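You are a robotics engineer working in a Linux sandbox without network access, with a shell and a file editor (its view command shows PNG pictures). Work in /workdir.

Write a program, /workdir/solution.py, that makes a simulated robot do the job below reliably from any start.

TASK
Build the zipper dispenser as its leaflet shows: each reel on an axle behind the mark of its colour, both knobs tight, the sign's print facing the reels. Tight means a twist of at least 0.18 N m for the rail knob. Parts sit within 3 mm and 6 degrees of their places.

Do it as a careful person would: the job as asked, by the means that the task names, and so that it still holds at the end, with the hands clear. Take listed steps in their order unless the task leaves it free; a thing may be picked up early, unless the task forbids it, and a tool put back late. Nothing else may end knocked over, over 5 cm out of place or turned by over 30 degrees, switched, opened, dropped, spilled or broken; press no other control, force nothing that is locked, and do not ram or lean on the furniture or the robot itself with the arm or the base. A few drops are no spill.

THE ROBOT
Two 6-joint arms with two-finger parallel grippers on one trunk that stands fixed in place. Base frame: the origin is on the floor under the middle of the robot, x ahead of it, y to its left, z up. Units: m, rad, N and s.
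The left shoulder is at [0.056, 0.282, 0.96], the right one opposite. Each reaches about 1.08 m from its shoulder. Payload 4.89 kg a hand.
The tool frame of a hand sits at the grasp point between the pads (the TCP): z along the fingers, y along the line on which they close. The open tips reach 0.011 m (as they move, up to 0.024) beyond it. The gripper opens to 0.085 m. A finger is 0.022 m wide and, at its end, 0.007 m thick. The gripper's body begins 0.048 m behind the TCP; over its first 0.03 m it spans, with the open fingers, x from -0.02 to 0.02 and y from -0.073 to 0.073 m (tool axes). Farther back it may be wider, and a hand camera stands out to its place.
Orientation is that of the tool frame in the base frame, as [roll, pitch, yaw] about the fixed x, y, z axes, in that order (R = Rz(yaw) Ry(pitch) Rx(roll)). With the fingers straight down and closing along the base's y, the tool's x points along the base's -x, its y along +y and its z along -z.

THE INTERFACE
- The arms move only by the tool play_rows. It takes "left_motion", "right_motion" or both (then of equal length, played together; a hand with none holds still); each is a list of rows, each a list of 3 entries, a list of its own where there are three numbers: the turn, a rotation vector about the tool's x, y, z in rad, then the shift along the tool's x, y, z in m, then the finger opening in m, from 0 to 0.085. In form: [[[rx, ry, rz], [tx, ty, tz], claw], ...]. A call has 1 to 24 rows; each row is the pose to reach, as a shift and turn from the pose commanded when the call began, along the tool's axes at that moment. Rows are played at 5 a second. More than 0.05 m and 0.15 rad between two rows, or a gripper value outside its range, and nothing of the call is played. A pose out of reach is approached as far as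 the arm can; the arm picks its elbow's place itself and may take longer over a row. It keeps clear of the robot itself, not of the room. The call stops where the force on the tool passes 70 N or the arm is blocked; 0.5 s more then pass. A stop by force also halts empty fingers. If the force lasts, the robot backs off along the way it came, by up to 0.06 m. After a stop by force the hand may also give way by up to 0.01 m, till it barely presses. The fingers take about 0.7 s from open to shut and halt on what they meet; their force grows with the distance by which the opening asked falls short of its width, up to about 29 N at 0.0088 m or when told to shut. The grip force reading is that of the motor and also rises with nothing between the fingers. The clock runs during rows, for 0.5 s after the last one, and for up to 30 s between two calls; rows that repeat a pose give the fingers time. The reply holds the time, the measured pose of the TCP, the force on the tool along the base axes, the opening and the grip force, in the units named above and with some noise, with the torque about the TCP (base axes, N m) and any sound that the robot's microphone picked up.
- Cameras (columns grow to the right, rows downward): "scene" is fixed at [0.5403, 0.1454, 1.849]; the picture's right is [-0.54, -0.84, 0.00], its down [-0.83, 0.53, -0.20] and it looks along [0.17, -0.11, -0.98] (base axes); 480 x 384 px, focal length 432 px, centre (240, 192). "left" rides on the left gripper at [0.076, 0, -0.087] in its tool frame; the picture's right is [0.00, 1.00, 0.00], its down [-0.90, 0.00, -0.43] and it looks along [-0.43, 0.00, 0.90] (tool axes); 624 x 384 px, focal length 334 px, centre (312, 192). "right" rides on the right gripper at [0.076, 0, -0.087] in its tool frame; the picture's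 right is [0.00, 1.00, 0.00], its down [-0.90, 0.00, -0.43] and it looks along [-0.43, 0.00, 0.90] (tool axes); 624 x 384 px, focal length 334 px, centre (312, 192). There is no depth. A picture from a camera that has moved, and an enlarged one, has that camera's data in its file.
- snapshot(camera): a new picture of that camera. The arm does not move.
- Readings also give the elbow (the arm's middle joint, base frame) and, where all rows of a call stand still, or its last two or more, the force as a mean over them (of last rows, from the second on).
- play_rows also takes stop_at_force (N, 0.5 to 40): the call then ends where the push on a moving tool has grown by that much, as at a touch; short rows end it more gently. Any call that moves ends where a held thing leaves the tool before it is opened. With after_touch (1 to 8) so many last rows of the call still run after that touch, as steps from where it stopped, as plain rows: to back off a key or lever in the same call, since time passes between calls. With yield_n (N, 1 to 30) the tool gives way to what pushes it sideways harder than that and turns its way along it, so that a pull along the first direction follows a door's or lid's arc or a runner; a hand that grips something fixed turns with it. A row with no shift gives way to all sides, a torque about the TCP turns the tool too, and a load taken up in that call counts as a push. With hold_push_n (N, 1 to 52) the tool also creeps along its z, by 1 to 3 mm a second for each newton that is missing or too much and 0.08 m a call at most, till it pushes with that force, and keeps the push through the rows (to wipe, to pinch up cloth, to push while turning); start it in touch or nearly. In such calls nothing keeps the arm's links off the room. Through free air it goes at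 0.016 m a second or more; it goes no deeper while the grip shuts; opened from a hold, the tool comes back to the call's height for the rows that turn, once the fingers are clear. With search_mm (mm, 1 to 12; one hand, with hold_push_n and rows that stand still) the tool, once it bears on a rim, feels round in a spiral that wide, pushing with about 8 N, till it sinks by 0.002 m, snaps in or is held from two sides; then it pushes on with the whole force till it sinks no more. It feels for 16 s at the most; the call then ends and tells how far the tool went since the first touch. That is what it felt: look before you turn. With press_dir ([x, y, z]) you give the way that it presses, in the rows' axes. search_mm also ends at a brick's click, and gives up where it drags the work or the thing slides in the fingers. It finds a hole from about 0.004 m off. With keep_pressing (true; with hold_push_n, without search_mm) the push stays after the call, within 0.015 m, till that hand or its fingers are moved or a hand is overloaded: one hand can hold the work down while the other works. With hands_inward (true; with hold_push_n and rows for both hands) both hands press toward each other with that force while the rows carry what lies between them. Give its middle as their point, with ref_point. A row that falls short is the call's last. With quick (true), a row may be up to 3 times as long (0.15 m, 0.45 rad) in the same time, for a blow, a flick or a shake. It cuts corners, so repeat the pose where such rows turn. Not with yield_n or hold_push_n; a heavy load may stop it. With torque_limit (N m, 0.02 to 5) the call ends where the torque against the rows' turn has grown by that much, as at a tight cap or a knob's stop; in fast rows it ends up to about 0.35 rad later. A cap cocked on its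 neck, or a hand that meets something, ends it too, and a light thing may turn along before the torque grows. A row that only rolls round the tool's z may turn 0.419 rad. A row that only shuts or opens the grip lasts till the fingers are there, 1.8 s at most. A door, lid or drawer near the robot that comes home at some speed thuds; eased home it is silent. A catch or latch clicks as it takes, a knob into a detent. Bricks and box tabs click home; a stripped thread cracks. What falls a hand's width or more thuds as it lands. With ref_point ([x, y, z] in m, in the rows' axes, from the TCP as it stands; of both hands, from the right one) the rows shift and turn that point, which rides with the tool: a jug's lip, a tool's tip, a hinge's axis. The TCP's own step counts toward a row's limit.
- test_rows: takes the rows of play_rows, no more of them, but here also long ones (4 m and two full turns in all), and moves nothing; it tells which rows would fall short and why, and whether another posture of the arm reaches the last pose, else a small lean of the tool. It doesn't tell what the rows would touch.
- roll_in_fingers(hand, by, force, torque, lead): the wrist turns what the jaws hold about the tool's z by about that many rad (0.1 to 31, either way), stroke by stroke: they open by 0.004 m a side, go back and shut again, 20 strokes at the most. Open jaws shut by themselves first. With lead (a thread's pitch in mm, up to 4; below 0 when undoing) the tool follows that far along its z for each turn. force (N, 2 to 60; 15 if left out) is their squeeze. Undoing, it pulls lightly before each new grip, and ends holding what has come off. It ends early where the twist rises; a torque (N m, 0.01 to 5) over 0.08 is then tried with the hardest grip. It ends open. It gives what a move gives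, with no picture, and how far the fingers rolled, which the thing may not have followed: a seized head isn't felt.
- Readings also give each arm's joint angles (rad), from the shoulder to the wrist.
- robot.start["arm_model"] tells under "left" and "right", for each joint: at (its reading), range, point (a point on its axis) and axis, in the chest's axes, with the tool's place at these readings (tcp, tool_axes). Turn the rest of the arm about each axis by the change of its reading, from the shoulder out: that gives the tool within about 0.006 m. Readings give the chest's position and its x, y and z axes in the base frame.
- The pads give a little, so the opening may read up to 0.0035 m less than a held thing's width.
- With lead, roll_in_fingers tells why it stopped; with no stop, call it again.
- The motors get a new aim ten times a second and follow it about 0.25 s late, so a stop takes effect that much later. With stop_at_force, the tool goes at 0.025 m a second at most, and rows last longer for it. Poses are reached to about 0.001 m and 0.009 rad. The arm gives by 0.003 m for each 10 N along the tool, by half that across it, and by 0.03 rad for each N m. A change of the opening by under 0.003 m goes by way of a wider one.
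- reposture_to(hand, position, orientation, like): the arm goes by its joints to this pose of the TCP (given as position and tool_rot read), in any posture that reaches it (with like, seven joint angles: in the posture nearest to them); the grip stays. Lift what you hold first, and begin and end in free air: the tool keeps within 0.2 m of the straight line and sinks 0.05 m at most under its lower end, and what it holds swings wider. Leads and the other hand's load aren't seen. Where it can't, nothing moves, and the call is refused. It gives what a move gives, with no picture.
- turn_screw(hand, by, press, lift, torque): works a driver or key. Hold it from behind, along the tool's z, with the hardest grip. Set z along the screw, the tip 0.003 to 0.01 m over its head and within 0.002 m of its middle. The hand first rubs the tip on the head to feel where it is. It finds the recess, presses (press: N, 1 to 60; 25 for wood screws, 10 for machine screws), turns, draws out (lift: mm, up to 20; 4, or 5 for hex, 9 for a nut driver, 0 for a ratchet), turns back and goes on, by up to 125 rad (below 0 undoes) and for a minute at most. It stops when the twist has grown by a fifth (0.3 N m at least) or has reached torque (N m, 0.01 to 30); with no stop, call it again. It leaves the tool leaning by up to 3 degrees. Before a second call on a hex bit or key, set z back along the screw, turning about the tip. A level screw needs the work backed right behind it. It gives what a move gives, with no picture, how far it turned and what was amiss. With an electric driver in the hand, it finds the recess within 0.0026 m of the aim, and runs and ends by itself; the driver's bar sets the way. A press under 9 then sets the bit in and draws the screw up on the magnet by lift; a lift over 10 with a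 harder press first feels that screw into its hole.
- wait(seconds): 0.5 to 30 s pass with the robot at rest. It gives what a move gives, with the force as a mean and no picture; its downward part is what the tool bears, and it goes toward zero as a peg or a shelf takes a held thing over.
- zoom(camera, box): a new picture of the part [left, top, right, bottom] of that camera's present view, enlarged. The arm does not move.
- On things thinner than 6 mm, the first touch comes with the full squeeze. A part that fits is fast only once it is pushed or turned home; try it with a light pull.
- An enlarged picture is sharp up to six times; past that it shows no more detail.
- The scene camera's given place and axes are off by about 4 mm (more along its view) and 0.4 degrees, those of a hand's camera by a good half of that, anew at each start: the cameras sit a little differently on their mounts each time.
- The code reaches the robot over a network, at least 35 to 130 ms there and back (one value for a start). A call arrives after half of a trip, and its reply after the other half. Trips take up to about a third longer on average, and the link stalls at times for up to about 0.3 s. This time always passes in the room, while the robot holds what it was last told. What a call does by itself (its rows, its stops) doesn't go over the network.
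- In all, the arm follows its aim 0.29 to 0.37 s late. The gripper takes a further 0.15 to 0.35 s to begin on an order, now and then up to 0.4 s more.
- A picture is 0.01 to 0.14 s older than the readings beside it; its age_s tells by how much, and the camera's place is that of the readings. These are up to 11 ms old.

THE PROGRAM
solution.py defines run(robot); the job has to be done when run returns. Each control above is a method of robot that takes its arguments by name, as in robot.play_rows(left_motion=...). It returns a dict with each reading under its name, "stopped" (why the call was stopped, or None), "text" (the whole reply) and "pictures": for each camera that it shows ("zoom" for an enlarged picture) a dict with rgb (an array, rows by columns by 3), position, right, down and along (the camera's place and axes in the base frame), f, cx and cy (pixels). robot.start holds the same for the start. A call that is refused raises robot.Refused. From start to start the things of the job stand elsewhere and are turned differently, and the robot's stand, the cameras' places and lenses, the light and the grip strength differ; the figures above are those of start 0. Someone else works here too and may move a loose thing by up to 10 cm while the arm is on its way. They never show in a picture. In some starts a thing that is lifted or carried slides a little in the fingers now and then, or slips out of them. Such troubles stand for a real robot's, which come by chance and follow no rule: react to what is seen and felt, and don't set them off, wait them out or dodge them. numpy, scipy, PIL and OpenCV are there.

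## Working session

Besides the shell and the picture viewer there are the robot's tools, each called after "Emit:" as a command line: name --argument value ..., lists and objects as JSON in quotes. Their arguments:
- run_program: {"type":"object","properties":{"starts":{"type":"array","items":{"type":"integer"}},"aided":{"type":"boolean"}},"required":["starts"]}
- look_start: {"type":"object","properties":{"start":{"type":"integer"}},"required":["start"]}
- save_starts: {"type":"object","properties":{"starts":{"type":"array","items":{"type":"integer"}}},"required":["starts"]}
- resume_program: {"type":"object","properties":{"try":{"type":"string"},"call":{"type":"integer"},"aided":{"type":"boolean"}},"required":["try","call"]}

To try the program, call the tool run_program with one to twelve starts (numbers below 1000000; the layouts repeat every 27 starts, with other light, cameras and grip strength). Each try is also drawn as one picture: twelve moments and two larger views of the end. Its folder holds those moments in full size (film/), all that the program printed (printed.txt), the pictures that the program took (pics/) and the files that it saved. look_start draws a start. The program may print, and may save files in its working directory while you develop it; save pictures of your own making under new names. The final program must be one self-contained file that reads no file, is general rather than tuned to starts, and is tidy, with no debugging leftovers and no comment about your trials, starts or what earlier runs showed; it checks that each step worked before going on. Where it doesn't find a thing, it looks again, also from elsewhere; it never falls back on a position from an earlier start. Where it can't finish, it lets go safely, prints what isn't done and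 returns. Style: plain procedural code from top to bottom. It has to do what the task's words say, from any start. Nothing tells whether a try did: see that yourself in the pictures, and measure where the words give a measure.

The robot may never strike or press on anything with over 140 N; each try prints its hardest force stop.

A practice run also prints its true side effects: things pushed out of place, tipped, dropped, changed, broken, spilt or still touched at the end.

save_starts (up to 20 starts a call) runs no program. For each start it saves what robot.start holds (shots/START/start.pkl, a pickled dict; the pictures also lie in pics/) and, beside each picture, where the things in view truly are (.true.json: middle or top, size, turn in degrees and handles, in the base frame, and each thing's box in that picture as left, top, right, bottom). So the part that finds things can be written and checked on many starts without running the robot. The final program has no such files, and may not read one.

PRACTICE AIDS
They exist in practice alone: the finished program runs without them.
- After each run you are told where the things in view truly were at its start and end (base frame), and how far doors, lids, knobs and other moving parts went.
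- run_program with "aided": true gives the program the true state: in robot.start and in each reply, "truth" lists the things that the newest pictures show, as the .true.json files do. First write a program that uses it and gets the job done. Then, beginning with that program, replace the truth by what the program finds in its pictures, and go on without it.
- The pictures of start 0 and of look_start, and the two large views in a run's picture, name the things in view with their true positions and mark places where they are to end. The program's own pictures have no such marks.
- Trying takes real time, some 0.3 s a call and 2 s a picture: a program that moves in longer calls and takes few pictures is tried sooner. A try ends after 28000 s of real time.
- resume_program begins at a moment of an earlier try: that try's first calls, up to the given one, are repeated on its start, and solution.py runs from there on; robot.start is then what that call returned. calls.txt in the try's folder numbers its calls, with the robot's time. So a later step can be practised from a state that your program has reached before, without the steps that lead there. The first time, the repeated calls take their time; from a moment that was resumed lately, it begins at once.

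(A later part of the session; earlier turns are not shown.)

```bash
cd /workdir && cat src/p3_motion.py
```

```text
# --------------------------------------------------------------- obstacles

GAPS = np.array([0, 2, 4, 7, 10, 15]) * MM
ARM_RADIUS = 0.07
HAND_BALLS = np.array([(0, 0, -0.15, 0.05), (0, 0, -0.105, 0.06), (0.07, 0, -0.1, 0.035)]
                      + [(0, s * y, z, 0.04) for s in (1, -1) for y, z in ((0.035, -0.06), (0.02, -0.01))])
DOWN = turn(np.pi * EY)
PARKED = {"left": shift((0.4, 0.3, 1.12)) @ DOWN, "right": shift((0.4, -0.42, 1.12)) @ DOWN}


def tops(solids):
    """A height map of solids alone."""
    heights = np.full(MAP_CELLS[:2], -np.inf, np.float32)
    points = cell_points(heights)[..., :2]
    for at, half, is_round in solids:
        i, j = cells_of(skin([(at, half, False)], 1.0))
        window = np.s_[i.min():i.max() + 1, j.min():j.max() + 1]
        top = top_of([(at, half, is_round)], points[window].reshape(-1, 2))
        heights[window] = np.maximum(heights[window], top.reshape(heights[window].shape))
    return heights


def adopt(part):
    """Lets a part's model stand for what the map shows there."""
    covered = np.isfinite(tops(solids_of(part))).astype(np.uint8)
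    STATE["map"]["clutter"][cv2.dilate(covered, disc(8 * MM)) > 0] = np.nan
    STATE["map"]["fringe"] |= cv2.dilate(covered, disc(20 * MM)) > 0
    STATE["parts"].append(part)


def all_solids(without=()):
    return [solid for part in STATE["parts"] if not any(part is w for w in without)
            for solid in solids_of(part)]


def obstacles(without=()):
    """Height maps of all things but these parts, grown by each gap and by the arm's radius."""
    seen = STATE["map"]["clutter"]
    specks = seen - cv2.morphologyEx(np.nan_to_num(seen), cv2.MORPH_OPEN, disc(4 * MM)) > 0.012
    heights = filled(np.where(specks & STATE["map"]["fringe"], np.nan, seen))[0] + STATE["map"]["unseen"]
    heights = np.maximum(heights, tops(all_solids(without))).astype(np.float32)
    return [cv2.dilate(heights, disc(gap)) + 0.75 * gap for gap in (*GAPS, ARM_RADIUS)]


@functools.lru_cache(None)
def hand_points(opening_mm):
    solids = hand_solids(opening_mm * MM)
    points = np.vstack([skin(solids[:12], 0.008), skin(solids[12:], 0.013)])
    return points[gap_to(solids, points) > -2 * MM].astype(np.float32)


def balls(hand, poses):
    """Spheres that cover an arm: middles for each tool pose, and radii."""
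    links = arm_shape(hand, arm_joints(hand, poses)[0])[1]
    radii = np.r_[np.full(links.shape[-2], ARM_RADIUS), HAND_BALLS[:, 3]]
    return np.concatenate([links, place(poses, HAND_BALLS[:, :3])], -2), radii


def clearance(hand, poses, opening, field, beside, load=np.zeros((0, 3))):
    """The gap that hand and load keep at each tool pose; -1 where the arm can't be there.

    beside holds the poses of the other hand.
    """
    flat = poses.reshape(-1, 4, 4)
    gaps = np.where(arm_joints(hand, flat)[1], GAPS[-1], -1.0)
    points = np.vstack([hand_points(round(opening / MM)), load]).astype(np.float32)
    theirs, their_radii = balls(other(hand), np.array(beside))
    reached = np.nonzero(gaps > 0)[0]
    for chunk in np.array_split(reached, len(reached) // 300 + 1):
        middles, radii = balls(hand, flat[chunk])
        links = middles[:, :-len(HAND_BALLS)]
        apart = np.linalg.norm(middles[:, :, None, None] - theirs, axis=-1) - radii[:, None, None] - their_radii
        free = np.all(apart > 0.015, (1, 2, 3)) & np.all(links[..., 2] > field[-1][cells_of(links)], 1)
        gaps[chunk[~free]] = -1
        cloud = place(flat[chunk[free]].astype(np.float32), points)
        owner, cloud = np.repeat(chunk[free], len(points)), cloud.reshape(-1, 3)
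        for level in range(len(GAPS))[::-1]:
            close = cloud[:, 2] < field[level][cells_of(cloud)]
            owner, cloud = owner[close], cloud[close]
            gaps[owner] = GAPS[level - 1] if level else -1
    return gaps.reshape(poses.shape[:-2])


# ------------------------------------------------------------------ motion

MOTOR_STEP = np.repeat([0.7 * MM, 0.0053], 3)


class Trouble(Exception):
    """A step went wrong; the bench is looked over before the next try."""


def other(hand):
    return HANDS[1 - HANDS.index(hand)]


def call(name, **arguments):
    reply = getattr(STATE["robot"], name)(**arguments)
    STATE["readings"].update(reply)
    for hand, part in STATE["held"].items():
        part["pose"] = tool(hand) @ part["grip"]
    return reply


def reading(hand, name):
    return np.array(STATE["readings"][f"{hand}_{name}"], float)


def tool(hand):
    return pose(Rotation.from_euler("xyz", reading(hand, "tool_rot")).as_matrix(), reading(hand, "position"))


def play(hand, poses, **options):
    """Moves a hand through poses; tells why it stopped short, if it did."""
    for first in range(0, len(poses), 22):
        batch = np.array(poses[first:first + 22])
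        steps = inv(STATE["aim"][hand]) @ batch
        rows = [[spin.tolist(), step.tolist(), float(STATE["claw"][hand])]
                for spin, step in zip(turn_vector(steps), steps[:, :3, 3])]
        stopped = call("play_rows", **{f"{hand}_motion": rows}, **options)["stopped"]
        # Rows count from the commanded pose, which lies within a motor step of the measured one.
        now = tool(hand)
        aim = batch[distance(batch, now).argmin() if stopped else -1]
        off = np.r_[(aim - now)[:3, 3], turn_vector(aim @ inv(now))]
        STATE["aim"][hand] = nudged(now, 0.85 * np.clip(off, -MOTOR_STEP, MOTOR_STEP), now[:3, 3])
        if stopped:
            return stopped
    return None


def set_claw(hand, opening):
    STATE["claw"][hand] = min(opening, WIDEST)
    play(hand, [STATE["aim"][hand]] * 3)
    return float(reading(hand, "grip_width"))


def eased(length, spin, stride):
    """Shares of a way, from 0 to 1, that start and end gently."""
    count = int(np.ceil(max(length / stride, spin / (3 * stride), 1)))
    t = np.cumsum([0, 0.35, 0.7] + [1] * (count - 2) + [0.7, 0.35] if count > 1 else [0, 1.0])
    return t[:, None] / t[-1]


def glide(A, B, stride, long_way=False):
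    """Poses along the line from A to B; the closing line's slope changes evenly."""
    a, b = (Rotation.from_matrix((T @ DOWN)[:3, :3]).as_euler("ZXY") for T in (A, B))
    change = (b - a + np.pi) % (2 * np.pi) - np.pi
    change[0] -= long_way * np.sign(change[0]) * 2 * np.pi
    spin = np.hypot(np.hypot(change[0], change[2]), change[1]) + 0.5 * min(abs(change[0]), abs(change[2]))
    t = eased(distance(A, B), spin, stride)
    poses = np.tile(np.eye(4), (len(t), 1, 1))
    poses[:, :3, :3] = Rotation.from_euler("ZXY", a + t * change).as_matrix()
    poses[:, :3, 3] = A[:3, 3] + t * (B - A)[:3, 3]
    return poses @ DOWN


def swing(hand, A, B, stride):
    """Poses from A to B as all joints turn evenly."""
    a, b = arm_joints(hand, np.array([A, B]))[0]
    poses = arm_shape(hand, np.linspace(a, b, 21))[0]
    t = eased(20 * distance(poses[1:], poses[:-1]).max(), 20 * angle(poses[1:], poses[:-1]).max(), stride)
    return arm_shape(hand, a + t * (b - a))[0]


def raised(hand, T, height):
    """T higher up, drawn in toward the shoulder as far as the arm needs."""
    inward = unit((spot(MIRROR[hand], SHOULDER) - T[:3, 3]) * (1, 1, 0))
    poses = np.array([shift(height * (EZ + k * inward)) @ T for k in (0, 0.15, 0.3, 0.5, 0.8)])
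    return poses[arm_joints(hand, poses)[1].argmax()]


def route(hand, start, goal, field):
    """The poses of a free path: up, across and down; None if there is none."""
    part = STATE["held"].get(hand)
    load = skin(moved(part["grip"], MODELS[part["kind"]]["solids"]), 0.008) if part else np.zeros((0, 3))
    width = part["width"] if part else max(STATE["claw"][hand], float(reading(hand, "grip_width")))
    beside, stride = [tool(other(hand))], 0.035 if part else 0.045
    ways = [glide, functools.partial(glide, long_way=True)] + ([] if part else [functools.partial(swing, hand)])

    def is_free(poses, least):
        return (np.abs(np.diff(arm_joints(hand, poses)[0], axis=0)).max() < 0.3
                and all(clearance(hand, some, width, field, beside, load).min() >= least
                        for some in (poses[1::6], poses[1:])))

    ends = []
    for T in (start, goal):
        here = clearance(hand, T, width, field, beside, load)
        tops_of_leg = [(h, raised(hand, T, h)) for h in (0, 0.015, 0.03, 0.05, 0.08, 0.12, 0.17)]
        ends.append([(h, top) for h, top in tops_of_leg if is_free(glide(T, top, 0.012), min(here, 4 * MM))
                     and clearance(hand, top, width, field, beside, load) >= 0.01])
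    for (h1, A), (h2, B) in sorted(itertools.product(*ends), key=lambda pair: pair[0][0] + pair[1][0]):
        for way in ways:
            if is_free(way(A, B, 0.012), 0.01):
                legs = [glide(start, A, stride)] * (h1 > 0) + [way(A, B, stride)] + [glide(B, goal, stride)] * (h2 > 0)
                return [T for leg in legs for T in [*leg[1:], leg[-1]]]
    return None


def route_with_detours(hand, goal, field):
    poses = route(hand, tool(hand), goal, field)
    for by in ((0.05, 0, 0), (0.2, 0.12, 0), (0.35, 0.12, 0), (0.2, 0, 0.1), (0.2, 0.3, 0.05)):
        if poses is None:
            between = MIRROR[hand] @ shift(by) @ PARKED["right"] @ MIRROR[hand]
            second = route(hand, between, goal, field)
            first = second and route(hand, tool(hand), between, field)
            poses = first and first + second
    return poses


def travel(hand, goal, field=None):
    """Takes a hand to a pose through free air; False if no path is found."""
    field = field or obstacles([STATE["held"].get(hand)])
    poses = route(hand, tool(hand), goal, field)
    if poses is None:
        if other(hand) not in STATE["held"] and goal is not PARKED[hand]:
            park(other(hand))
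        poses = route_with_detours(hand, goal, field)
    if poses is None:
        return False
    stopped = play(hand, poses)
    if stopped:
        raise Trouble(f"the {hand} arm stopped on its way: {stopped}")
    return True


def is_parked(hand):
    return distance(tool(hand), PARKED[hand]) < 0.01 and angle(tool(hand), PARKED[hand]) < 0.1


def park(hand):
    if not is_parked(hand) and not travel(hand, PARKED[hand]):
        raise Trouble(f"the {hand} arm can't get out of the way")


def go_straight(hand, goal, stride=0.02, **options):
    return play(hand, [*glide(STATE["aim"][hand], goal, stride)[1:], goal], **options)


def settle(hand, goal):
    """Brings a hand that is near a pose exactly there."""
    stopped = go_straight(hand, goal, 0.01)
    if stopped:
        raise Trouble(f"the {hand} arm stopped: {stopped}")


# ----------------------------------------------------------------- looking

def picture(hand, point=None, width=None):
    """A view by a hand's camera, enlarged to show that width (m) round a point."""
    if point is None:
        shot = call("snapshot", camera=hand)["pictures"][hand]
    else:
        lens = {"pose": tool(hand) @ CAMERA @ STATE["mount"][hand], "K": STATE["lens"][hand]["K"]}
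        whole = np.array(STATE["lens"][hand]["rgb"].shape[1::-1], float)
        wanted = width * lens["K"][0, 0] / spot(inv(lens["pose"]), point)[2]
        size = whole * np.clip(wanted / whole[0], 1 / 6, 0.95)
        corner = np.clip(project(lens, point) - size / 2, 0, whole - size)
        shot = call("zoom", camera=hand, box=np.r_[corner, corner + size].tolist())["pictures"]["zoom"]
    opening = float(reading(hand, "grip_width"))
    blockers = moved(tool(hand), finger_solids(opening))
    blockers += moved(tool(other(hand)), hand_solids(float(reading(other(hand), "grip_width"))))
    return make_view(shot, hand, blockers, opening)


def poses_that_show(eyes, point, dip=0.2):
    """For each camera place, 24 tool poses that show a point above the fingers."""
    rolls = np.array([turn(a * EZ) @ turn(-dip * EX) @ inv(CAMERA) for a in np.arange(24) * np.pi / 12])
    return np.array([frame(point - eye, EX, eye) @ rolls for eye in eyes])


def strain(q):
    """A cost for postures near the arm's limits, in which its readings are less exact."""
    return 2 * np.maximum(0.75 - q[..., 2], 0) + np.maximum(np.abs(q[..., 4] - np.pi / 2) - 0.7, 0)


def go_to_best(hand, poses, costs, beside=None, roll=None):
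    """Moves a hand to the cheapest of these poses that is free; False if none is."""
    field = obstacles([STATE["held"].get(hand)])
    beside = beside or [PARKED[other(hand)]]
    q = arm_joints(hand, poses)[0]
    now = arm_joints(hand, tool(hand))[0]
    now[5] = now[5] if roll is None else roll
    costs = (costs + 0.2 * np.abs(q - now).sum(-1) + strain(q)).ravel()
    poses = poses.reshape(-1, 4, 4)
    free = np.nonzero(clearance(hand, poses, STATE["claw"][hand], field, beside) >= GAPS[-1])[0]
    return any(travel(hand, poses[n], field) for n in free[np.argsort(costs[free])][:4])


def look(hand, points, width, without=(), earlier=(), slant=0.6, busy=None):
    """A view of points from where they show well, apart from earlier views; None if there is none.

    busy holds the poses of the other hand, if that is to stay where it is.
    """
    middle = points.mean(0)
    tilt, around = (a.ravel() for a in np.meshgrid((0.25, 0.5, 0.75, 1.0, 1.2), np.arange(16) * np.pi / 8))
    ways = np.c_[np.sin(tilt) * np.cos(around), np.sin(tilt) * np.sin(around), np.cos(tilt)]
    eyes = middle + 0.24 * ways
    sight = points[:, None] + np.geomspace(0.03, 0.9, 40)[:, None] * (eyes[:, None] - points)[:, :, None]
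    hidden = np.any(sight[..., 2] < obstacles([*without, *STATE["held"].values()])[0][cells_of(sight)], -1)
    if busy:
        blockers = moved(busy[0], hand_solids(float(reading(other(hand), "grip_width"))))
        hidden |= np.array([np.isfinite(first_hit(blockers, points, eye)) for eye in eyes])
    costs = 4 * hidden.mean(1) + 1.5 * np.abs(tilt - slant)
    for view in earlier:
        costs += 3 * (ways @ unit(view["pose"][:3, 3] - middle)) ** 2
    if go_to_best(hand, poses_that_show(eyes, middle), costs[:, None], busy):
        return picture(hand, middle, width)
    return None


def nearer_hand(point):
    return min(HANDS, key=lambda hand: np.linalg.norm(spot(MIRROR[hand], SHOULDER) - point))
```

```bash
cd /workdir && cat src/p4_survey.py src/p5_grasp.py
```

```text
# --------------------------------------------------------------- surveying

COUNTS = {"sign": 1, "reel": 4, "rail": 1, "upright": 5, "axle": 4, "knob": 2}


def blank_map(base):
    """Until the bench is mapped, the arms keep high above it and the left one keeps in."""
    STATE["corner"] = base + MAP_CORNER
    heights = np.full(MAP_CELLS[:2], base[2] + 0.145, np.float32)
    x, y, _ = np.moveaxis(cell_points(heights), -1, 0)
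    unseen = np.clip(2 * (x - base[0] - 0.2), 0, 0.11) + 2.0 * (y > 0.14 - SHOULDER[1])
    STATE["map"], STATE["parts"] = {"clutter": heights, "unseen": unseen, "fringe": False}, []


def find_base(views):
    """Locates the base in these views, then from close by, and calibrates the cameras on it."""
    score, T = search_base(views)
    if score < 0.3:
        return False
    STATE["base"], middle = {"kind": "base", "pose": T}, T[:3, 3]
    blank_map(middle)
    views = []
    for hand in HANDS:
        for eye, roll in (((-0.2, -0.05, 0.28), 0), ((-0.05, -0.2, 0.28), -1.5), ((-0.02, -0.05, 0.33), -2.8),
                          ((-0.12, -0.12, 0.3), 1.5), ((0, -0.1, 0.32), 2.8), ((-0.2, 0.08, 0.28), 0.5)):
            eyes = middle + np.outer((1, 1.15), spot(MIRROR[hand], eye))
            if go_to_best(hand, poses_that_show(eyes, middle), np.array([[0], [0.2]]), roll=roll):
                views.append(picture(hand, middle, 0.42))
        park(hand)
    STATE["base views"] = views
    return len(views) > 5 and calibrate(views, np.array([8, 8, 6, 5, 4, 3, 2, 1.5, 1, 1]) * MM) > 0.5


def sweep(hand, rows):
    """Pictures from a grid over the bench, its rows running out as far as the arm reaches."""
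    base, field, views = STATE["base"]["pose"][:3, 3], obstacles(), []
    for n, y in enumerate(rows):
        def poses_at(x):
            return poses_that_show([base + (x, y, 0.35)], base + (0.85 * x, y, 0))

        reached = [x for x in np.arange(-0.225, 0.251, 0.025) if np.any(
            clearance(hand, poses_at(x), 0, field, [PARKED[other(hand)]]) >= GAPS[-1])]
        if reached:
            count = int(np.ceil((reached[-1] - reached[0]) / 0.101)) + 1
            for x in np.linspace(reached[0], reached[-1], count)[::(-1) ** n]:
                # Neighbouring pictures overlap best where the camera keeps one heading.
                if go_to_best(hand, poses_at(x), -4 * poses_at(x)[..., :3, 0] @ (EX + EY)):
                    views.append(picture(hand))
    park(hand)
    return views


def survey():
    """Maps the bench and finds the parts that aren't in place yet."""
    placed = [part for part in STATE["parts"] if part.get("placed")]
    blank_map(STATE["base"]["pose"][:3, 3])
    for hand in HANDS:
        set_claw(hand, 0)
    rows = np.arange(-0.54, 0.46, 0.09) + STATE["chance"].uniform(-0.02, 0.02)
    views = sweep("right", rows[:7]) + sweep("left", rows[6:])
    if not placed:
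        calibrate(views + STATE["base views"], np.array([1.5, 1, 1, 1]) * MM)
    STATE["map"], STATE["doubtful"] = make_map(views), []
    for part in [STATE["base"]] + placed:
        adopt(part)
    for kind, count in COUNTS.items():
        count -= sum(part["kind"] == kind for part in placed)
        for rank, part in enumerate(search_parts(kind, count + 2, STATE["parts"]) if count else []):
            part["views"] = nearest_views(views, middle_of(part), 8)
            refuted = any(k == kind and np.linalg.norm(at - middle_of(part)) < 0.01 for k, at in STATE["refuted"])
            if rank < count and part["support"] > 0.5 and not refuted:
                adopt(part)
            else:
                STATE["doubtful"].append(part)


def inspect(part):
    """Fits a part to close views; False if it isn't there."""
    hand, others = nearer_hand(middle_of(part)), all_solids([part])
    points = skin(solids_of(part), 0.012)
    points = points[points[:, 2] >= middle_of(part)[2]]
    points = points[::len(points) // 60 + 1]
    width = 0.05 + 1.7 * np.ptp(points, axis=0).max()
    views, best = [], dict(part, support=0)
    for count in range(1, 4):
        view = look(hand, points, width, [part], views) or look(other(hand), points, width, [part], views)
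        views += [view] if view else []
        if count > 1 and views:
            best = fit(part, views, 3 * MM, others)
            steps = np.random.default_rng(0).normal(size=(24, 6)) * ((0.004,) * 3 + (0.1,) * 3)
            for step in steps if best["support"] < 0.7 else ():
                guess = dict(part, pose=nudged(part["pose"], step, middle_of(part)))
                best = max(best, fit(guess, views, 4 * MM, others), key=lambda p: p["support"])
            if best["support"] > 0.6:
                break
    if best["support"] < 0.5:
        STATE["refuted"].append((part["kind"], middle_of(part)))
        return False
    if part["kind"] == "knob" and abs(best["pose"][2, 2]) > 0.98:
        level = frame(EZ, EX, middle_of(best)) @ shift(-0.01 * EZ)
        best = fit(dict(best, pose=level), views, 2 * MM, others, (0.003,) * 3 + (1e-4,) * 3)
    part.update(best, views=views)
    return True


# ---------------------------------------------------------- planning grasps

APPROACH = 0.06
ROOM = 0.013
ALL_ROUND = range(0, 360, 15)
# Ways to grip: closing axis, width, points between the pads, how far the tips
# pass these (all in mm), and the turns of the fingers about the closing axis.
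GRIPS = {
    "upright": [(EY, 24, [(0, 0, z) for z in (56, 46, 34, 16)], (3, 8, 14), ALL_ROUND),
                (EX, 50, [(0, 0, z) for z in (56, 46, 34, 16)], (0, 4, 8, 14), ALL_ROUND)],
    "rail": [(EX, 16, [(0, y, 10) for y in (0, 15, -15, 30, -30)], (3, 6), range(-40, 41, 10))],
    "knob": [(EX, 25, [(0, 0, 10)], (0, 3, 6), ALL_ROUND)],
    "axle": [(EX, 12, [(0, 0, 28)], (3.5, 6), (90, 80, 70, 60))],
    "reel": [(EZ, 26, [(0, 0, 0)], (-23, -27), (0,))],
    "sign": [(EX, 5, [(0, y, 135) for y in range(-60, 61, 20)], (10, 18), range(-90, 91, 10))],
}
CROWDING = [np.inf, 1.5, 0.7, 0.3, 0.1, 0.03, 0]


@functools.lru_cache(None)
def grasps_for(kind):
    """Tool poses in a part's frame, the widths they grip, and how poor their hold is."""
    solids, found = MODELS[kind]["solids"], []
    for closing, width, points, depths, turns in GRIPS[kind]:
        reach = tip_reach(width * MM)
        pads = np.array([[(x, s * (width / 2 - 2), z) for x in np.linspace(-10, 10, 9) for z in np.arange(-37, 0, 2)]
                         for s in (1, -1)]) * MM + reach * EZ
        palm = skin(hand_solids(width * MM), 0.007)
        palm = palm[(palm[:, 2] < reach - 0.04) & (palm[:, 2] > -0.13)]
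        for point, depth, degrees, side in itertools.product(points, depths, turns, (1, -1)):
            z = spot(turn(np.radians(degrees) * closing), -EX if closing[2] else -EZ)
            G = frame(z, np.cross(side * closing, z), np.array(point) * MM + (depth * MM - reach) * z)
            touching = place(G, pads)[gap_to(solids, place(G, pads)) < 0]
            if len(touching) > 3 and gap_to(solids, place(G, palm)).min() > 4 * MM:
                lever = touching.mean(0) - solids[0][0][:3, 3]
                found.append((G, width * MM, len(touching), np.linalg.norm(lever * (10, 10, 2))))
    poses, widths, touch, lever = map(np.array, zip(*found))
    return poses, widths, 0.4 * np.log(touch.max() / touch) + lever


def same_poses(kind, T):
    spins = [turn(a * EZ) for a in np.radians(ALL_ROUND)] if MODELS[kind]["round"] else [np.eye(4)]
    return np.array([T @ same @ spin for same in MODELS[kind]["same"] for spin in spins])


def end_costs(kind, poses, ways, field, wanted=True, most_lean=1.15):
    """For each hand and grasp, the cost of the best of these poses of a part, and which that is.

    ways holds, for each pose, the straight way by which the part comes or goes.
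    """
    grasps, widths, _ = grasps_for(kind)
    tools = poses[:, None] @ grasps
    lean = np.arccos(np.clip(-tools[..., 2, 2], -1, 1))
    way = np.array([shift(w) for w in ways])[:, None]
    checks = [(tools, ROOM), (tools, 0), (way @ tools, 0), (tools @ shift(-APPROACH * EZ), ROOM),
              (tools @ shift(-APPROACH / 2 * EZ), ROOM), ((way + np.eye(4)) / 2 @ tools, 0)]
    results = []
    for hand in HANDS:
        q, reached = arm_joints(hand, tools)
        costs = 0.7 * lean ** 2 + 0.03 * np.abs(q[..., 5]) + strain(q)
        reached &= (lean < most_lean) & wanted & (np.abs(q[..., 5]) < JOINT_RANGE[5, 1] - 0.15)
        gaps = np.where(reached, GAPS[-1], -1.0)
        for (where, extra), width in itertools.product(checks, np.unique(widths)):
            live = (gaps >= 0) & (widths == width)
            gaps[live] = np.minimum(gaps[live], clearance(
                hand, where[live], min(width + extra, WIDEST), field, [PARKED[other(hand)]]))
        costs += np.take(CROWDING, np.searchsorted(GAPS, gaps, "right"))
        results.append((costs.min(0), poses[costs.argmin(0)]))
    return tuple(map(np.array, zip(*results)))


def way_out(part):
    """The straight way by which a part is lifted from where it lies."""
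    up = part["pose"][:3, 2] if part["kind"] == "sign" and part["pose"][2, 2] > 0.95 else EZ
    return up * {"reel": 0.035, "sign": 0.045}.get(part["kind"], 0.025)


def pick_costs(part, field, wanted=True, most_lean=1.15):
    poses = same_poses(part["kind"], part["pose"])
    return end_costs(part["kind"], poses, [way_out(part)] * len(poses), field, wanted, most_lean)


def best_plan(kind, picking, placing):
    """The hand and grasp that serve best at both ends of a move."""
    grasps, widths, own = grasps_for(kind)
    costs = picking[0] + placing[0] + own
    at = np.unravel_index(costs.argmin(), costs.shape)
    return {"cost": costs[at], "hand": HANDS[at[0]], "grip": inv(grasps[at[1]]), "width": widths[at[1]],
            "from": picking[1][at], "to": placing[1][at]}


def free_spots(part, field):
    """Level places on the bench with room round them."""
    chart = STATE["map"]
    ground = np.maximum(chart["heights"], field[0])
    rough = (cv2.dilate(ground, disc(0.006)) - cv2.erode(ground, disc(0.006)) > 4 * MM)
    rough |= (ground > chart["tray"] + 3 * MM) | ~ndimage.binary_closing(chart["known"], disc(0.006))
    room = ndimage.distance_transform_edt(~rough) * CELL
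    points = cell_points(cv2.blur(chart["heights"], (9, 9)))
    worth = np.minimum(room, 0.07) - 0.1 * np.linalg.norm(points - STATE["base"]["pose"][:3, 3] + 0.08 * EX, axis=-1)
    worth[room < 0.03] = -np.inf
    spots = []
    while len(spots) < 4 and np.isfinite(worth.max()):
        spots.append(points[np.unravel_index(worth.argmax(), worth.shape)])
        worth[np.linalg.norm(points - spots[-1], axis=-1) < 0.1] = -np.inf
    return spots


def plan_by_way_of_rest(part, picking, placing, field):
    """A move to a free spot from which the part can be gripped better."""
    kind, own = part["kind"], grasps_for(part["kind"])[2]
    rests = {"upright": (np.eye(4), turn(np.pi / 2 * EX), turn(np.pi / 2 * EY)), "axle": (turn(np.pi / 2 * EX),),
             "knob": (np.eye(4), turn(np.pi / 2 * EX)), "rail": (np.eye(4),)}.get(kind, ())
    wanted = False
    for costs in (picking[0].min(0) + own, placing[0].min(0) + own):
        wanted |= np.isfinite(costs) & (costs <= np.sort(costs)[:50][-1])
    best = {"cost": np.inf}
    for at, (rank, rest), yaw in itertools.product(free_spots(part, field), enumerate(rests), range(0, 360, 30)):
        T = turn(np.radians(yaw) * EZ) @ rest
        corners = skin(moved(T, MODELS[kind]["solids"]), 0.004)
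        T = shift(at - np.r_[corners[:, :2].mean(0), corners[:, 2].min()]) @ T
        resting = pick_costs({"kind": kind, "pose": T}, field, wanted)
        plan = best_plan(kind, picking, resting)
        plan["cost"] += min(best_plan(kind, resting, placing)["cost"], 20 + rank) + 1.5
        best = min(best, plan, key=lambda p: p["cost"])
    return dict(best, rest=True)


# ---------------------------------------------------------- handling parts

def let_go(hand):
    """Opens the fingers and backs the hand off along them."""
    part = STATE["held"].pop(hand, None)
    set_claw(hand, (part["width"] if part else float(reading(hand, "grip_width"))) + ROOM)
    backs = [tool(hand) @ shift(-back * APPROACH * EZ) for back in (1, 0.7, 0.4, 0.1)]
    go_straight(hand, next((T for T in backs if arm_joints(hand, T)[1]), backs[-1]), 0.012)


def refit(part, views, others, slack, axes=None, good=0.6):
    """The best fit near a part's pose, with wider guesses where the first is poor."""
    axes = shift(middle_of(part)) if axes is None else axes
    if part["kind"] == "knob":
        slack = np.minimum(slack, (1, 1, 1, 0.004, 0.004, 0.004))
    best = fit(part, views, 2.5 * MM, others, slack, axes)
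    for step in np.random.default_rng(0).normal(size=(30, 2, 3)) * np.reshape(slack, (2, 3)):
        if best["support"] < good:
            guess = dict(part, pose=nudged(part["pose"], (step @ axes[:3, :3].T).ravel(), axes[:3, 3]))
            tried = fit(guess, views, 2.5 * MM, others, slack, axes)
            best = tried if tried["support"] > best["support"] + 0.03 else best
    return best


IN_FINGERS = (0.004, 0.0005, 0.004, 0.01, 0.1, 0.01)


def check_hold(hand):
    part = STATE["held"][hand]
    if not -4.5 * MM < reading(hand, "grip_width") - part["width"] < 3 * MM:
        raise Trouble(f"the {part['kind']} isn't in the fingers")


def own_view(hand):
    """A view of the held part by the hand that holds it."""
    part = STATE["held"][hand]
    point = spot(tool(hand), 0.035 * EZ) if part["kind"] in ("rail", "sign") else middle_of(part)
    return picture(hand, point, {"knob": 0.14, "axle": 0.14, "rail": 0.3, "sign": 0.3}.get(part["kind"], 0.2))


def check_grip(hand):
    """Makes sure that the part is still held, and finds how it sits in the fingers."""
    check_hold(hand)
    part = STATE["held"][hand]
    seen = refit(part, [own_view(hand)], (), IN_FINGERS, tool(hand))
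    if seen["support"] > 0.45:
        part["pose"], part["grip"] = seen["pose"], inv(tool(hand)) @ seen["pose"]


def pick_up(part, plan):
    hand, grasp = plan["hand"], plan["from"] @ inv(plan["grip"])
    park(other(hand))
    set_claw(hand, plan["width"] + ROOM)
    if not travel(hand, grasp @ shift(-APPROACH * EZ)):
        raise Trouble(f"there is no way to the {part['kind']}")
    view = picture(hand, spot(grasp, 0.015 * EZ), 0.4 if part["kind"] in ("rail", "sign") else 0.16)
    seen = refit(part, [dict(view, slack=0.1 * MM)], all_solids([part]), (0.001,) * 3 + (0.01,) * 3)
    if seen["support"] < 0.35:
        raise Trouble(f"the {part['kind']} has been moved")
    grasp = seen["pose"] @ inv(part["pose"]) @ grasp
    part["pose"] = seen["pose"] @ inv(part["pose"]) @ plan["from"]
    settle(hand, grasp @ shift(-APPROACH * EZ))
    go_straight(hand, grasp, 0.005, stop_at_force=5)
    if distance(tool(hand), grasp) > 4 * MM:
        go_straight(hand, grasp @ shift(-APPROACH * EZ))
        raise Trouble(f"the fingers met something at the {part['kind']}")
    set_claw(hand, 0)
    part.update(grip=inv(tool(hand)) @ part["pose"], width=plan["width"])
    STATE["held"][hand] = part
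    check_hold(hand)
    stopped = go_straight(hand, shift(way_out(part)) @ tool(hand), 0.005, stop_at_force=25)
    if stopped:
        raise Trouble(f"the {part['kind']} didn't come up: {stopped}")
    check_grip(hand)


def tool_for(hand, T):
    """The pose of the hand that puts its part at T."""
    return T @ inv(STATE["held"][hand]["grip"])


def slide(hand, T, stride, **options):
    """Shifts the held part to the place of T without turning the hand."""
    lever = (STATE["held"][hand]["pose"] - tool(hand))[:3, 3]
    return go_straight(hand, pose(STATE["aim"][hand][:3, :3], T[:3, 3] - lever), stride, **options)


def carry(hand, goal, way):
    """Brings the held part to where its straight way to the goal begins."""
    short_of = shift(way + 0.015 * unit(way)) @ goal
    if not travel(hand, tool_for(hand, short_of)):
        raise Trouble(f"there is no way for the {STATE['held'][hand]['kind']}")
    check_grip(hand)
    settle(hand, tool_for(hand, short_of))
    slide(hand, shift(way) @ goal, 0.004, stop_at_force=4)


def on_anchor(view, anchor, others):
    """A view with its camera's pose set by what it shows of a part that stands still."""
    seen = refit(anchor, [dict(view, slack=0.1 * MM)], others, (0.0015,) * 3 + (0.004,) * 3, good=0.75)
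    if seen["support"] < 0.45:
        return dict(view, correction=np.eye(4), support=seen["support"], slack=1 * MM)
    correction = anchor["pose"] @ inv(seen["pose"])
    return dict(view, pose=correction @ view["pose"], correction=correction, support=seen["support"], slack=0.2 * MM)


def line_up(hand, goal, way, anchor, sights):
    """Sets the held part exactly before its goal, as both cameras see it against the anchor.

    sights are sets of points that the other hand is to look at.  Gives the
    goal as the hand's own readings will have it.
    """
    part = STATE["held"][hand]
    others = all_solids([part, anchor])
    views = [own_view(hand)]
    for points in sights:
        view = look(other(hand), points, 0.17, (), views, 0.9, [tool(hand), tool_for(hand, goal)])
        views += [view] if view else []
    views = [on_anchor(view, anchor, others + solids_of(part)) for view in views]
    if max(view["support"] for view in views) < 0.45:
        raise Trouble(f"the {anchor['kind']} isn't where it was")
    correction = views[0]["correction"]
    expected = dict(part, pose=correction @ part["pose"])
    seen = refit(expected, views, others + solids_of(anchor), IN_FINGERS, tool(hand), 0.68)
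    if seen["support"] > 0.4:
        part["grip"] = inv(correction @ tool(hand)) @ seen["pose"]
    aim = inv(correction) @ goal
    settle(hand, tool_for(hand, shift(way) @ aim))
    slide(hand, shift(way) @ aim, 0.01)
    check_hold(hand)
    return aim


def push(hand, goal, way, force, stride=1.5 * MM, beyond=3 * MM):
    """Moves the held part toward its goal till it meets a force; gives the distance left."""
    slide(hand, shift(-beyond * unit(way)) @ goal, stride, stop_at_force=force)
    check_hold(hand)
    return (STATE["held"][hand]["pose"] - goal)[:3, 3] @ unit(way)


def set_down(hand, goal):
    """Lays the held part on the bench."""
    carry(hand, goal, 0.008 * EZ)
    push(hand, goal, EZ, 2.5, 1 * MM, 5 * MM)
    let_go(hand)


def choose(kind, placing, suits):
    """The loose part of a kind that is easiest to move, found and seen from close by."""
    loose = [part for part in STATE["parts"] if part["kind"] == kind and not part.get("placed") and suits(part)]
    if loose:
        part = loose[0] if len(loose) == 1 else min(
            loose, key=lambda p: best_plan(kind, pick_costs(p, obstacles([p])), placing)["cost"])
        if not inspect(part):
            raise Trouble(f"the {kind} isn't where it was")
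        return part
    for part in [part for part in STATE["doubtful"] if part["kind"] == kind]:
        if inspect(part) and suits(part):
            adopt(part)
            return part
    raise Trouble(f"no {kind} is to be seen")


def fetch(kind, goals, ways, suits=lambda part: True, most_lean=1.15):
    """Picks up a part so that it can go to one of its goals; gives the hand and that goal."""
    placing = end_costs(kind, goals, ways, obstacles(), most_lean=most_lean)
    part = choose(kind, placing, suits)
    for _ in range(4):
        field = obstacles([part])
        picking = pick_costs(part, field, most_lean=max(most_lean, 1.15))
        placing = end_costs(kind, goals, ways, field, most_lean=most_lean)
        plan = best_plan(kind, picking, placing)
        if plan["cost"] > 3.5:
            plan = min(plan, plan_by_way_of_rest(part, picking, placing, field), key=lambda p: p["cost"])
        if np.isinf(plan["cost"]):
            break
        pick_up(part, plan)
        if not plan.get("rest"):
            return plan["hand"], plan["to"]
        set_down(plan["hand"], plan["to"])
        if not inspect(part):
            raise Trouble(f"the {kind} didn't stay where it was laid")
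    raise Trouble(f"the {kind} can't be gripped where it lies")
```

```bash
cd /workdir && cat src/p6_task.py; for f in dev/tail_common.py dev/tail_log.py dev/tail_a.py dev/vt.py dev/ed.py build.sh tr.py /tmp/run.py; do echo "#### $f"; cat $f; done
```

```text
# --------------------------------------------------------------- the steps

def begin(robot):
    pictures = robot.start["pictures"]
    STATE.update(robot=robot, readings=dict(robot.start), held={}, parts=[], refuted=[],
                 chance=np.random.default_rng(0),
                 claw={hand: WIDEST for hand in HANDS}, mount={camera: np.eye(4) for camera in pictures},
                 white={hand: np.full(3, 200.0) for hand in HANDS})
    STATE["aim"] = {hand: tool(hand) for hand in HANDS}
    STATE["lens"] = {camera: make_view(shot, camera, (), WIDEST if camera in HANDS else None)
                     for camera, shot in pictures.items()}


def confirm(part, goal, most=2 * MM):
    """Looks whether a part that was let go sits at its goal, and notes it as placed."""
    part["pose"] = goal
    others = all_solids([part, STATE["base"]])
    views = [on_anchor(picture(hand, middle_of(part), 0.22), STATE["base"], others + solids_of(part))
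             for hand in HANDS if not is_parked(hand)]
    seen = refit(part, views, others + solids_of(STATE["base"]), (0.003,) * 3 + (0.05,) * 3, goal)
    away, turned = offness(seen, goal)
    if seen["support"] < 0.45 or away > most or turned > 0.07:
        raise Trouble(f"the {part['kind']} doesn't sit in its place")
    part["placed"] = True


def region(T, x, y, z):
    """Points over a box (mm) in the frame T."""
    return place(T, skin([box(x, y, z)], 0.015))


def insert(hand, goal, way, anchor, sights, force, short=0.0, beyond=3 * MM):
    """Lines the held part up and pushes it along its way, till no more than short is left."""
    carry(hand, goal, way)
    for _ in range(3):
        aim = line_up(hand, goal, way, anchor, sights)
        if push(hand, aim, way, force, beyond=beyond) < short + 2 * MM:
            return
        slide(hand, shift(way) @ aim, 0.004)
    raise Trouble(f"the {STATE['held'][hand]['kind']} doesn't go in")


def fit_upright(mortise):
    goals, way = same_poses("upright", on_base(mortise)), 0.022 * EZ
    hand, goal = fetch("upright", goals, [way] * len(goals))
    part = STATE["held"][hand]
    insert(hand, goal, way, STATE["base"], [region(goal, (-18, 18), (-7, 7), (4, 50))], 15, beyond=6 * MM)
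    let_go(hand)
    confirm(part, goal)


def fit_rail():
    goals, way = same_poses("rail", on_base(np.mean(STUDS, 0))), (STUD_HEIGHT + 6) * MM * EZ
    hand, goal = fetch("rail", goals, [way] * len(goals))
    part = STATE["held"][hand]
    ends = [region(on_base(stud), (-9, 9), (-13, 13), (15, 46)) for stud in STUDS]
    insert(hand, goal, way, STATE["base"], ends, 5)
    let_go(hand)
    confirm(part, goal)


def fit_knob(stud):
    goals, way = same_poses("knob", on_base(stud, RAIL_HEIGHT)), (STUD_HEIGHT - RAIL_HEIGHT + 7) * MM * EZ
    hand, goal = fetch("knob", goals, [way] * len(goals), most_lean=0.05)
    part = STATE["held"][hand]
    sight = region(goal, (-13, 13), (-13, 13), (3, 22))
    insert(hand, goal, way, STATE["base"], [sight], 4, (STUD_HEIGHT - RAIL_HEIGHT) * MM)
    for _ in range(5):
        reply = call("roll_in_fingers", hand=hand, by=25, force=20, torque=0.28, lead=1.0)
        log(reply["text"][reply["text"].index("fingers rolled"):], reading(hand, "position") * 1000, reading(hand, "mean force"))
        if reply["stopped"]:
            break
    STATE["aim"][hand] = tool(hand)
    let_go(hand)
    confirm(part, goal)


def hue(colour):
    return (colour + 0.03) / (colour + 0.03).sum()


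def reel_for(mark):
    """The loose reel that goes behind a mark, when each free mark gets the reel most like it."""
    reels = [part for part in STATE["parts"] if part["kind"] == "reel" and not part.get("placed")]
    marks = range(MARKS.index(mark), len(MARKS))
    for part in STATE["doubtful"]:
        if len(reels) < len(marks) and part["kind"] == "reel" and inspect(part):
            adopt(part)
            reels.append(part)
    if len(reels) < len(marks):
        raise Trouble("a reel is not to be seen")
    tape = np.vstack([circle(*ring, 1, 48)[:, :3] for ring in ((42.5, 8), (42.5, -8), (33, 13.5), (33, -13.5))])
    hues = []
    for reel in reels:
        points = place(reel["pose"], tape)
        on_top = points[points[:, 2] >= np.percentile(points[:, 2], 80)]
        hues.append(np.nan_to_num(hue(colour_at(reel["views"], on_top, solids_of(reel))), nan=1 / 3))
    order = min(itertools.permutations(range(len(reels))), key=lambda order: sum(
        np.sum((hues[n] - STATE["hues"][m]) ** 2) for n, m in zip(order, marks)))
    log("hues", np.array(hues) * 100, order)
    return reels[order[0]]


def read_marks():
    field = np.array([(x, y, 0) for x in (-2, 0, 2) for y in (-8, -4, 0, 4, 8)]) * MM
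    STATE["hues"] = np.array([hue(colour_at(STATE["base views"], place(on_base(mark), field))) for mark in MARKS])


def thread_axle(reel):
    """Pushes an axle through a reel's bore."""
    goals, length = same_poses("axle", reel["pose"]), 0.043
    hand, goal = fetch("axle", goals, length * goals[:, :3, 2])
    axle = STATE["held"][hand]
    sight = region(goal, (-8, 8), (-8, 8), (14, 40))
    insert(hand, goal, length * goal[:3, 2], reel, [sight], 2.5, 2 * MM, -1 * MM)
    let_go(hand)
    return axle


def centre_axle(reel, axle):
    """Pinches the axle's ends, so that it stands out alike on both sides of the reel."""
    length, x = 0.049, unit(np.cross(reel["pose"][:3, 2], EZ))
    middle = middle_of(reel)
    ways = [spot(turn(a * reel["pose"][:3, 2]), -EZ) for a in np.radians(np.arange(-45, 46, 15))]
    pinches = np.array([frame(z, side * x, middle + (4 * MM - tip_reach(length)) * z) for z in ways for side in (1, -1)])
    hand, field = nearer_hand(middle), obstacles([reel, axle])
    opening = set_claw(hand, length + ROOM)
    free = clearance(hand, pinches, opening, field, [PARKED[other(hand)]]) >= 2 * MM
    park(other(hand))
    if not go_to_best(hand, pinches[free] @ shift(-APPROACH * EZ), 3 * (1 + pinches[free, 2, 2])):
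        raise Trouble("there is no way to the axle's ends")
    over = STATE["aim"][hand]
    go_straight(hand, over @ shift(APPROACH * EZ), 0.005, stop_at_force=3)
    width = set_claw(hand, length - 4 * MM)
    log("pinch", width * 1000, reading(hand, "finger_force"))
    set_claw(hand, length + ROOM)
    go_straight(hand, over)


def fit_reel(mark):
    seat = on_base((MORTISES[0][0], mark[1], 0), AXLE_HEIGHT) @ turn(np.pi / 2 * EX)
    goals, way = same_poses("reel", seat), 0.028 * EZ
    reel = reel_for(mark)
    if not inspect(reel):
        raise Trouble("the reel isn't where it was")
    axle = thread_axle(reel)
    inspect(reel)
    centre_axle(reel, axle)
    STATE["parts"] = [part for part in STATE["parts"] if part is not axle]
    hand, goal = fetch("reel", goals, [way] * len(goals), lambda part: part is reel)
    insert(hand, goal, way, STATE["base"], [region(seat, (-8, 8), (18, 36), (-25, 25))], 3)
    let_go(hand)
    confirm(reel, goal, 3 * MM)


def face_the_print(sign):
    """Turns the sign's pose so that its printed side, with the blue band at the top, is toward -x."""
    band = np.array([(-3, y, z) for y in range(-72, 73, 12) for z in (110, 125, 144)]) * MM
    middle = shift(0.075 * EZ)
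    poses = [sign["pose"] @ middle @ turn(np.pi * axis) @ inv(middle) for axis in (0 * EZ, EX, EY, EZ)]
    hues = np.array([hue(colour_at(sign["views"], place(T, band), solids_of(sign))) for T in poses])
    blueness = np.nan_to_num(hues[:, 2] - hues[:, 0], nan=0.0)
    log("blueness", blueness * 100)
    sign["pose"] = poses[blueness.argmax()]
    return True


def fit_sign():
    goal, way = on_base(SIGN_SLOT, -SLOT_DEPTH), (SLOT_DEPTH + 6) * MM * EZ
    hand, goal = fetch("sign", goal[None], [way], face_the_print, 1.45)
    part = STATE["held"][hand]
    corners = [region(goal, (-3, 3), (y - 8, y + 8), (SLOT_DEPTH + 2, SLOT_DEPTH + 25)) for y in (76, -76)]
    insert(hand, goal, way, STATE["base"], corners, 5, beyond=8 * MM)
    let_go(hand)
    confirm(part, goal, 3 * MM)
#### dev/tail_common.py


# ======================= development only
import pickle, time, os, sys
np.set_printoptions(precision=1,suppress=True,linewidth=200)
DEV={'calls':0,'t0':time.time(),'n':0}
_call=call
def call(name,**kw):
    DEV['calls']+=1
    r=_call(name,**kw)
    if r.get('stopped'): print(f"   [{DEV['calls']}] {name} stopped:",r['stopped'][:90])
    if 'truth' in r: DEV['truth']=r['truth']
    return r
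def log(*a): print(f"[{DEV['calls']} t={STATE['readings'].get('t',0):.0f} real={time.time()-DEV['t0']:.0f}]",*a,flush=True)
class Pk(pickle.Pickler):
    def persistent_id(self,o):
        if isinstance(o,dict) and 'tones' in o:
            if 'file' not in o:
                DEV['n']+=1;o['file']=f"{DEV['dir']}/v{DEV['calls']}_{DEV['n']}.pkl"
                pickle.dump({k:v for k,v in o.items() if k!='tones'},open(os.path.basename(o['file']),'wb'))
            return o['file']
        if o is STATE.get('robot'): return 'robot'
class Uk(pickle.Unpickler):
    memo_={}
    def persistent_load(self,f):
        if f=='robot': return None
        if f not in self.memo_:
            v=pickle.load(open(f,'rb'));v['tones']=tones_of(v['rgb']);v.setdefault('slack',0.0006);self.memo_[f]=v
        return self.memo_[f]
def checkpoint(tag):
    with open(f"ck_{DEV['calls']}_{tag}.pkl",'wb') as f: Pk(f).dump(STATE)
    log('checkpoint',tag)
def restore(path,robot=None):
    STATE.clear();STATE.update(Uk(open(path,'rb')).load());STATE['robot']=robot
    DEV['calls']=int(os.path.basename(path).split('_')[1])
    if robot is not None: STATE['readings'].update(robot.start)
def show(part): 
    T=part['pose'];return f"{part['kind']} {middle_of(part)*1000} tilt {np.degrees(np.arccos(np.clip(T[2,2],-1,1))):.1f} yaw {np.degrees(np.arctan2(T[1,0],T[0,0])):.1f} sup {part.get('support',0):.2f}"
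def overlay(name,views,parts,others=()):
    ims=[]
    for view in views:
        im=view['rgb'].copy()
        for part in parts:
            if len(parts)==1 and len(views)>1 and 'correction' not in view: parts=[part]=[fit(part,[dict(view,slack=1e-5)],1.5*MM,others,(0.0006,)*3+(1e-4,)*3)]
            pts,miss,_,pix,found=match_edges(part,view,1.2*MM,list(others)+[s for p in parts if p is not part for s in solids_of(p)])
            ok=found&(np.abs(miss)<np.hypot(0.7*pix,0.35*MM))
            for p,o in zip(project(view,pts),ok): cv2.circle(im,tuple(int(round(x*16)) for x in p),22,(0,255,0) if o else (255,0,0),-1,cv2.LINE_AA,4)
        ims.append(im)
    cv2.imwrite(f"o{DEV['calls']:04d}_{name}.jpg",np.hstack(ims)[...,::-1])
#### dev/tail_log.py
DEV['dir']=os.getcwd()
def wrap(name,after):
    f=globals()[name]
    def g(*a,**k):
        t=time.process_time();r=f(*a,**k);after(r,time.process_time()-t,*a,**k);return r
    globals()[name]=g
def after_inspect(r,t,part):
    log('inspect',r,show(part),f'cpu {t:.1f}')
    overlay('inspect_'+part['kind'],DEV['views'][-3:] if not r else part['views'],[part],all_solids([part]))
wrap('inspect',after_inspect)
DEV['views']=[]
def after_picture(r,t,*a,**k): DEV['views']=DEV['views'][-3:]+[r]
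wrap('picture',after_picture)
def after_refit(r,t,part,views,others,slack,axes=None,*a,**k):
    who=sys._getframe(2).f_code.co_name
    if who=='on_anchor': return
    axes=shift(middle_of(part)) if axes is None else axes
    d=inv(axes)@r['pose']@inv(part['pose'])@axes
    log(' refit',who,part['kind'],f"sup {r['support']:.2f}",'moved',(middle_of(r)-middle_of(part))@axes[:3,:3]*1000,np.degrees(turn_vector(d)),*[f"{v['camera'][0]} {v['support']:.2f} {(spot(v['correction'],middle_of(part))-middle_of(part))*1000}" for v in views if 'correction' in v])
    anchor=sys._getframe(2).f_locals.get('anchor',STATE['base'] if who=='confirm' else None)
    overlay(who+'_'+part['kind'],views,[r]+([anchor] if anchor else []),all_solids([p for p in STATE['parts'] if p is anchor or (p['kind']==part['kind'] and distance(p['pose'],part['pose'])<0.012)]))
wrap('refit',after_refit)
_pick_up=pick_up
def pick_up(part,plan):
    G=plan['from']@inv(plan['grip']);H=plan['to']@inv(plan['grip'])
    log('plan',plan['hand'],f"cost {plan['cost']:.2f} w {plan['width']*1000:.0f}",'rest' if plan.get('rest') else '','z pick',G[:3,2]*100,'z place',H[:3,2]*100,'tcp in part',inv(plan['grip'])[:3,3]*1000,'to',plan['to'][:3,3]*1000)
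    _pick_up(part,plan)
    log(' picked, width',reading(plan['hand'],'grip_width')*1000,'force',reading(plan['hand'],'ft_force'))
def after_survey(r,t):
    log('survey',len(STATE['map']['views']),f'cpu {t:.0f}')
    for p in STATE['parts']: print('    ',show(p),f"lik {p.get('likeness',0):.2f}")
    for p in STATE['doubtful']:
        if p['support']>0.4: print('     ?',show(p),f"lik {p.get('likeness',0):.2f}")
    H=obstacles()[0]
    im=cv2.applyColorMap(np.clip((H-0.72)*1300,0,255).astype(np.uint8),cv2.COLORMAP_TURBO)[::-1,::-1]
    cv2.imwrite(f"map{DEV['calls']}.png",np.hstack([im,np.clip(STATE['map']['colours']*220,0,255).astype(np.uint8)[::-1,::-1,::-1]]))
wrap('survey',after_survey)
def after_push(r,t,hand,*a,**k): log('  push left %.1f'%(r*1000),reading(hand,'ft_force'),reading(hand,'moment')*1000)
wrap('push',after_push)
#### dev/tail_a.py
def attempt(f,*a):
    log('=====',f.__name__,a)
    try: f(*a)
    except Trouble as e:
        log('TROUBLE',e)
        if STATE['held']: checkpoint('stuck');return False
    checkpoint(f.__name__[4:]);return True
STEPS=[(fit_upright,m) for m in MORTISES]+[(fit_rail,)]+[(fit_knob,s) for s in STUDS]+[(fit_reel,m) for m in MARKS]+[(fit_sign,)]
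def first(robot):
    begin(robot)
    ok=find_base(list(STATE['lens'].values()))
    log('base',ok,show(STATE['base']));read_marks()
    survey();checkpoint('survey')
#### dev/vt.py
import sys,pickle,time,glob,os
os.environ['OMP_NUM_THREADS']='1'
for f in sorted(glob.glob('/workdir/src/p*.py')): exec(compile(open(f).read(),f,'exec'))
from PIL import Image
np.set_printoptions(precision=2,suppress=True,linewidth=200)
def save(ims,cols=1,name='/tmp/a.png'):
    w=max(i.shape[1] for i in ims);h=max(i.shape[0] for i in ims)
    M=np.zeros((h*((len(ims)+cols-1)//cols),w*cols,3),np.uint8)
    for k,i in enumerate(ims):
        if i.ndim==2: i=np.dstack([i]*3)
        M[(k//cols)*h:(k//cols)*h+i.shape[0],(k%cols)*w:(k%cols)*w+i.shape[1]]=i
    Image.fromarray(M).save(name)
def hcol(H):
    im=cv2.applyColorMap(np.clip((np.nan_to_num(H,nan=0.72)-0.72)*1750,0,255).astype(np.uint8),cv2.COLORMAP_TURBO)[::-1,::-1,::-1].copy()
    return im
def ccol(C): return np.clip(C*220,0,255).astype(np.uint8)[::-1,::-1].copy()
def reset():
    STATE.clear();STATE.update(mount={c:np.eye(4) for c in HANDS+('scene',)},white={c:np.full(3,200.) for c in HANDS+('scene',)})
def draw(view,parts,others=(),k=1):
    im=cv2.resize(view['rgb'],None,fx=k,fy=k,interpolation=cv2.INTER_CUBIC)
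    for part in parts:
        pts,miss,_,pix,found=match_edges(part,view,1.2*MM,others)
        ok=found&(np.abs(miss)<np.hypot(0.7*pix,0.35*MM))
        for p,o in zip((project(view,pts)+0.5)*k-0.5,ok): cv2.circle(im,tuple(int(round(x*16)) for x in p),16,(0,255,0) if o else (255,0,0),-1,cv2.LINE_AA,4)
    return im
exec(open('/workdir/dev/tail_common.py').read())
#### dev/ed.py
class F:
    def __init__(s,name): s.name='/workdir/src/'+name; s.t=open(s.name).read()
    def rep(s,a,b):
        assert s.t.count(a)==1,(a,s.t.count(a)); s.t=s.t.replace(a,b); s.save()
    def fn(s,name,text):
        "replace a whole top-level function"
        a=s.t.index('def '+name+'('); b=s.t.find('\n\n\n',a); b=len(s.t) if b<0 else b
        s.t=s.t[:a]+text.strip('\n')+(s.t[b:] or '\n'); s.save()
    def save(s): open(s.name,'w').write(s.t)
p1,p2,p3,p4,p5,p6=[F(n) for n in ('p1_shapes.py','p2_vision.py','p3_motion.py','p4_survey.py','p5_grasp.py','p6_task.py')]
#### build.sh
#!/bin/bash
cd /workdir
if [ -z "$1" ]; then cat src/p*.py > solution.py; else cat src/p*.py dev/tail_common.py "$@" > solution.py; fi
python3 -m py_compile solution.py && wc -l solution.py
#### tr.py
import json,glob,pickle,sys
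import numpy as np
for s in sys.argv[1:]:
    st=pickle.load(open(f'shots/{s}/start.pkl','rb'))
    T={}
    for f in sorted(glob.glob(f'shots/{s}/pics/*.true.json')):
        for t in json.load(open(f))['things']:
            T[(t['name'],tuple(t['centre']))]=t
    print('== start',s,'L',st['left_position'],'R',st['right_position'],'cam',st['pictures']['scene']['position'],st['pictures']['scene']['f'],st['pictures']['left']['f'],st['pictures']['right']['f'], st['chest position'])
    ref=[t for t in T.values() if t['name'].startswith('black')][0]
    print('   black',ref['centre'],ref['yaw'])
    for t in T.values():
        d=np.round(np.array(t['centre'])-ref['centre'],3)
        if 'upright' in t['name'] or 'rail' in t['name'] or 'knob' in t['name'] or 'sign' in t['name'] or 'base' in t['name']:
            print('  ',t['name'],t['centre'],'rel',d[:2],t['yaw'],t['tilt'],t['foot_top_z'])
#### /tmp/run.py
def run(robot):
    first(robot)
    for s in STEPS[:6]:
        if not attempt(*s): return
```

```bash
cd /workdir && ls runs/ && ls runs/014_start8 | grep -v '^v' | head -80 && ls start0/pics && df -h /workdir | tail -1 && du -sh runs
```

```text
001_start0
003_start0
004_start0
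004_start1
004_start10
004_start4
004_start5
004_start6
004_start7
004_start8
004_start9
005_start0
006_start0
007_start0
008_start0
009_start0
010_start0
011_start0
012_start0
013_start0
014_start0
014_start1
014_start2
014_start5
014_start8
014_start9
calls.txt
ck_167_survey.pkl
ck_197_upright.pkl
ck_227_upright.pkl
ck_256_upright.pkl
ck_285_upright.pkl
ck_314_upright.pkl
ck_319_rail.pkl
film
film.png
map167.png
o0172_inspect_upright.jpg
o0177_pick_up_upright.jpg
o0182_check_grip_upright.jpg
o0185_check_grip_upright.jpg
o0190_line_up_upright.jpg
o0197_confirm_upright.jpg
o0202_inspect_upright.jpg
o0207_pick_up_upright.jpg
o0212_check_grip_upright.jpg
o0214_check_grip_upright.jpg
o0220_line_up_upright.jpg
o0227_confirm_upright.jpg
o0231_inspect_upright.jpg
o0236_pick_up_upright.jpg
o0241_check_grip_upright.jpg
o0244_check_grip_upright.jpg
o0249_line_up_upright.jpg
o0256_confirm_upright.jpg
o0260_inspect_upright.jpg
o0265_pick_up_upright.jpg
o0270_check_grip_upright.jpg
o0273_check_grip_upright.jpg
o0278_line_up_upright.jpg
o0285_confirm_upright.jpg
o0289_inspect_upright.jpg
o0294_pick_up_upright.jpg
o0299_check_grip_upright.jpg
o0302_check_grip_upright.jpg
o0307_line_up_upright.jpg
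o0314_confirm_upright.jpg
o0319_inspect_rail.jpg
pics
printed.txt
solution.py
000_left.json
000_left.png
000_right.json
000_right.png
000_scene.json
000_scene.png
/dev/vda        252G  5.9G   76G   8% /
1.8G	runs
```

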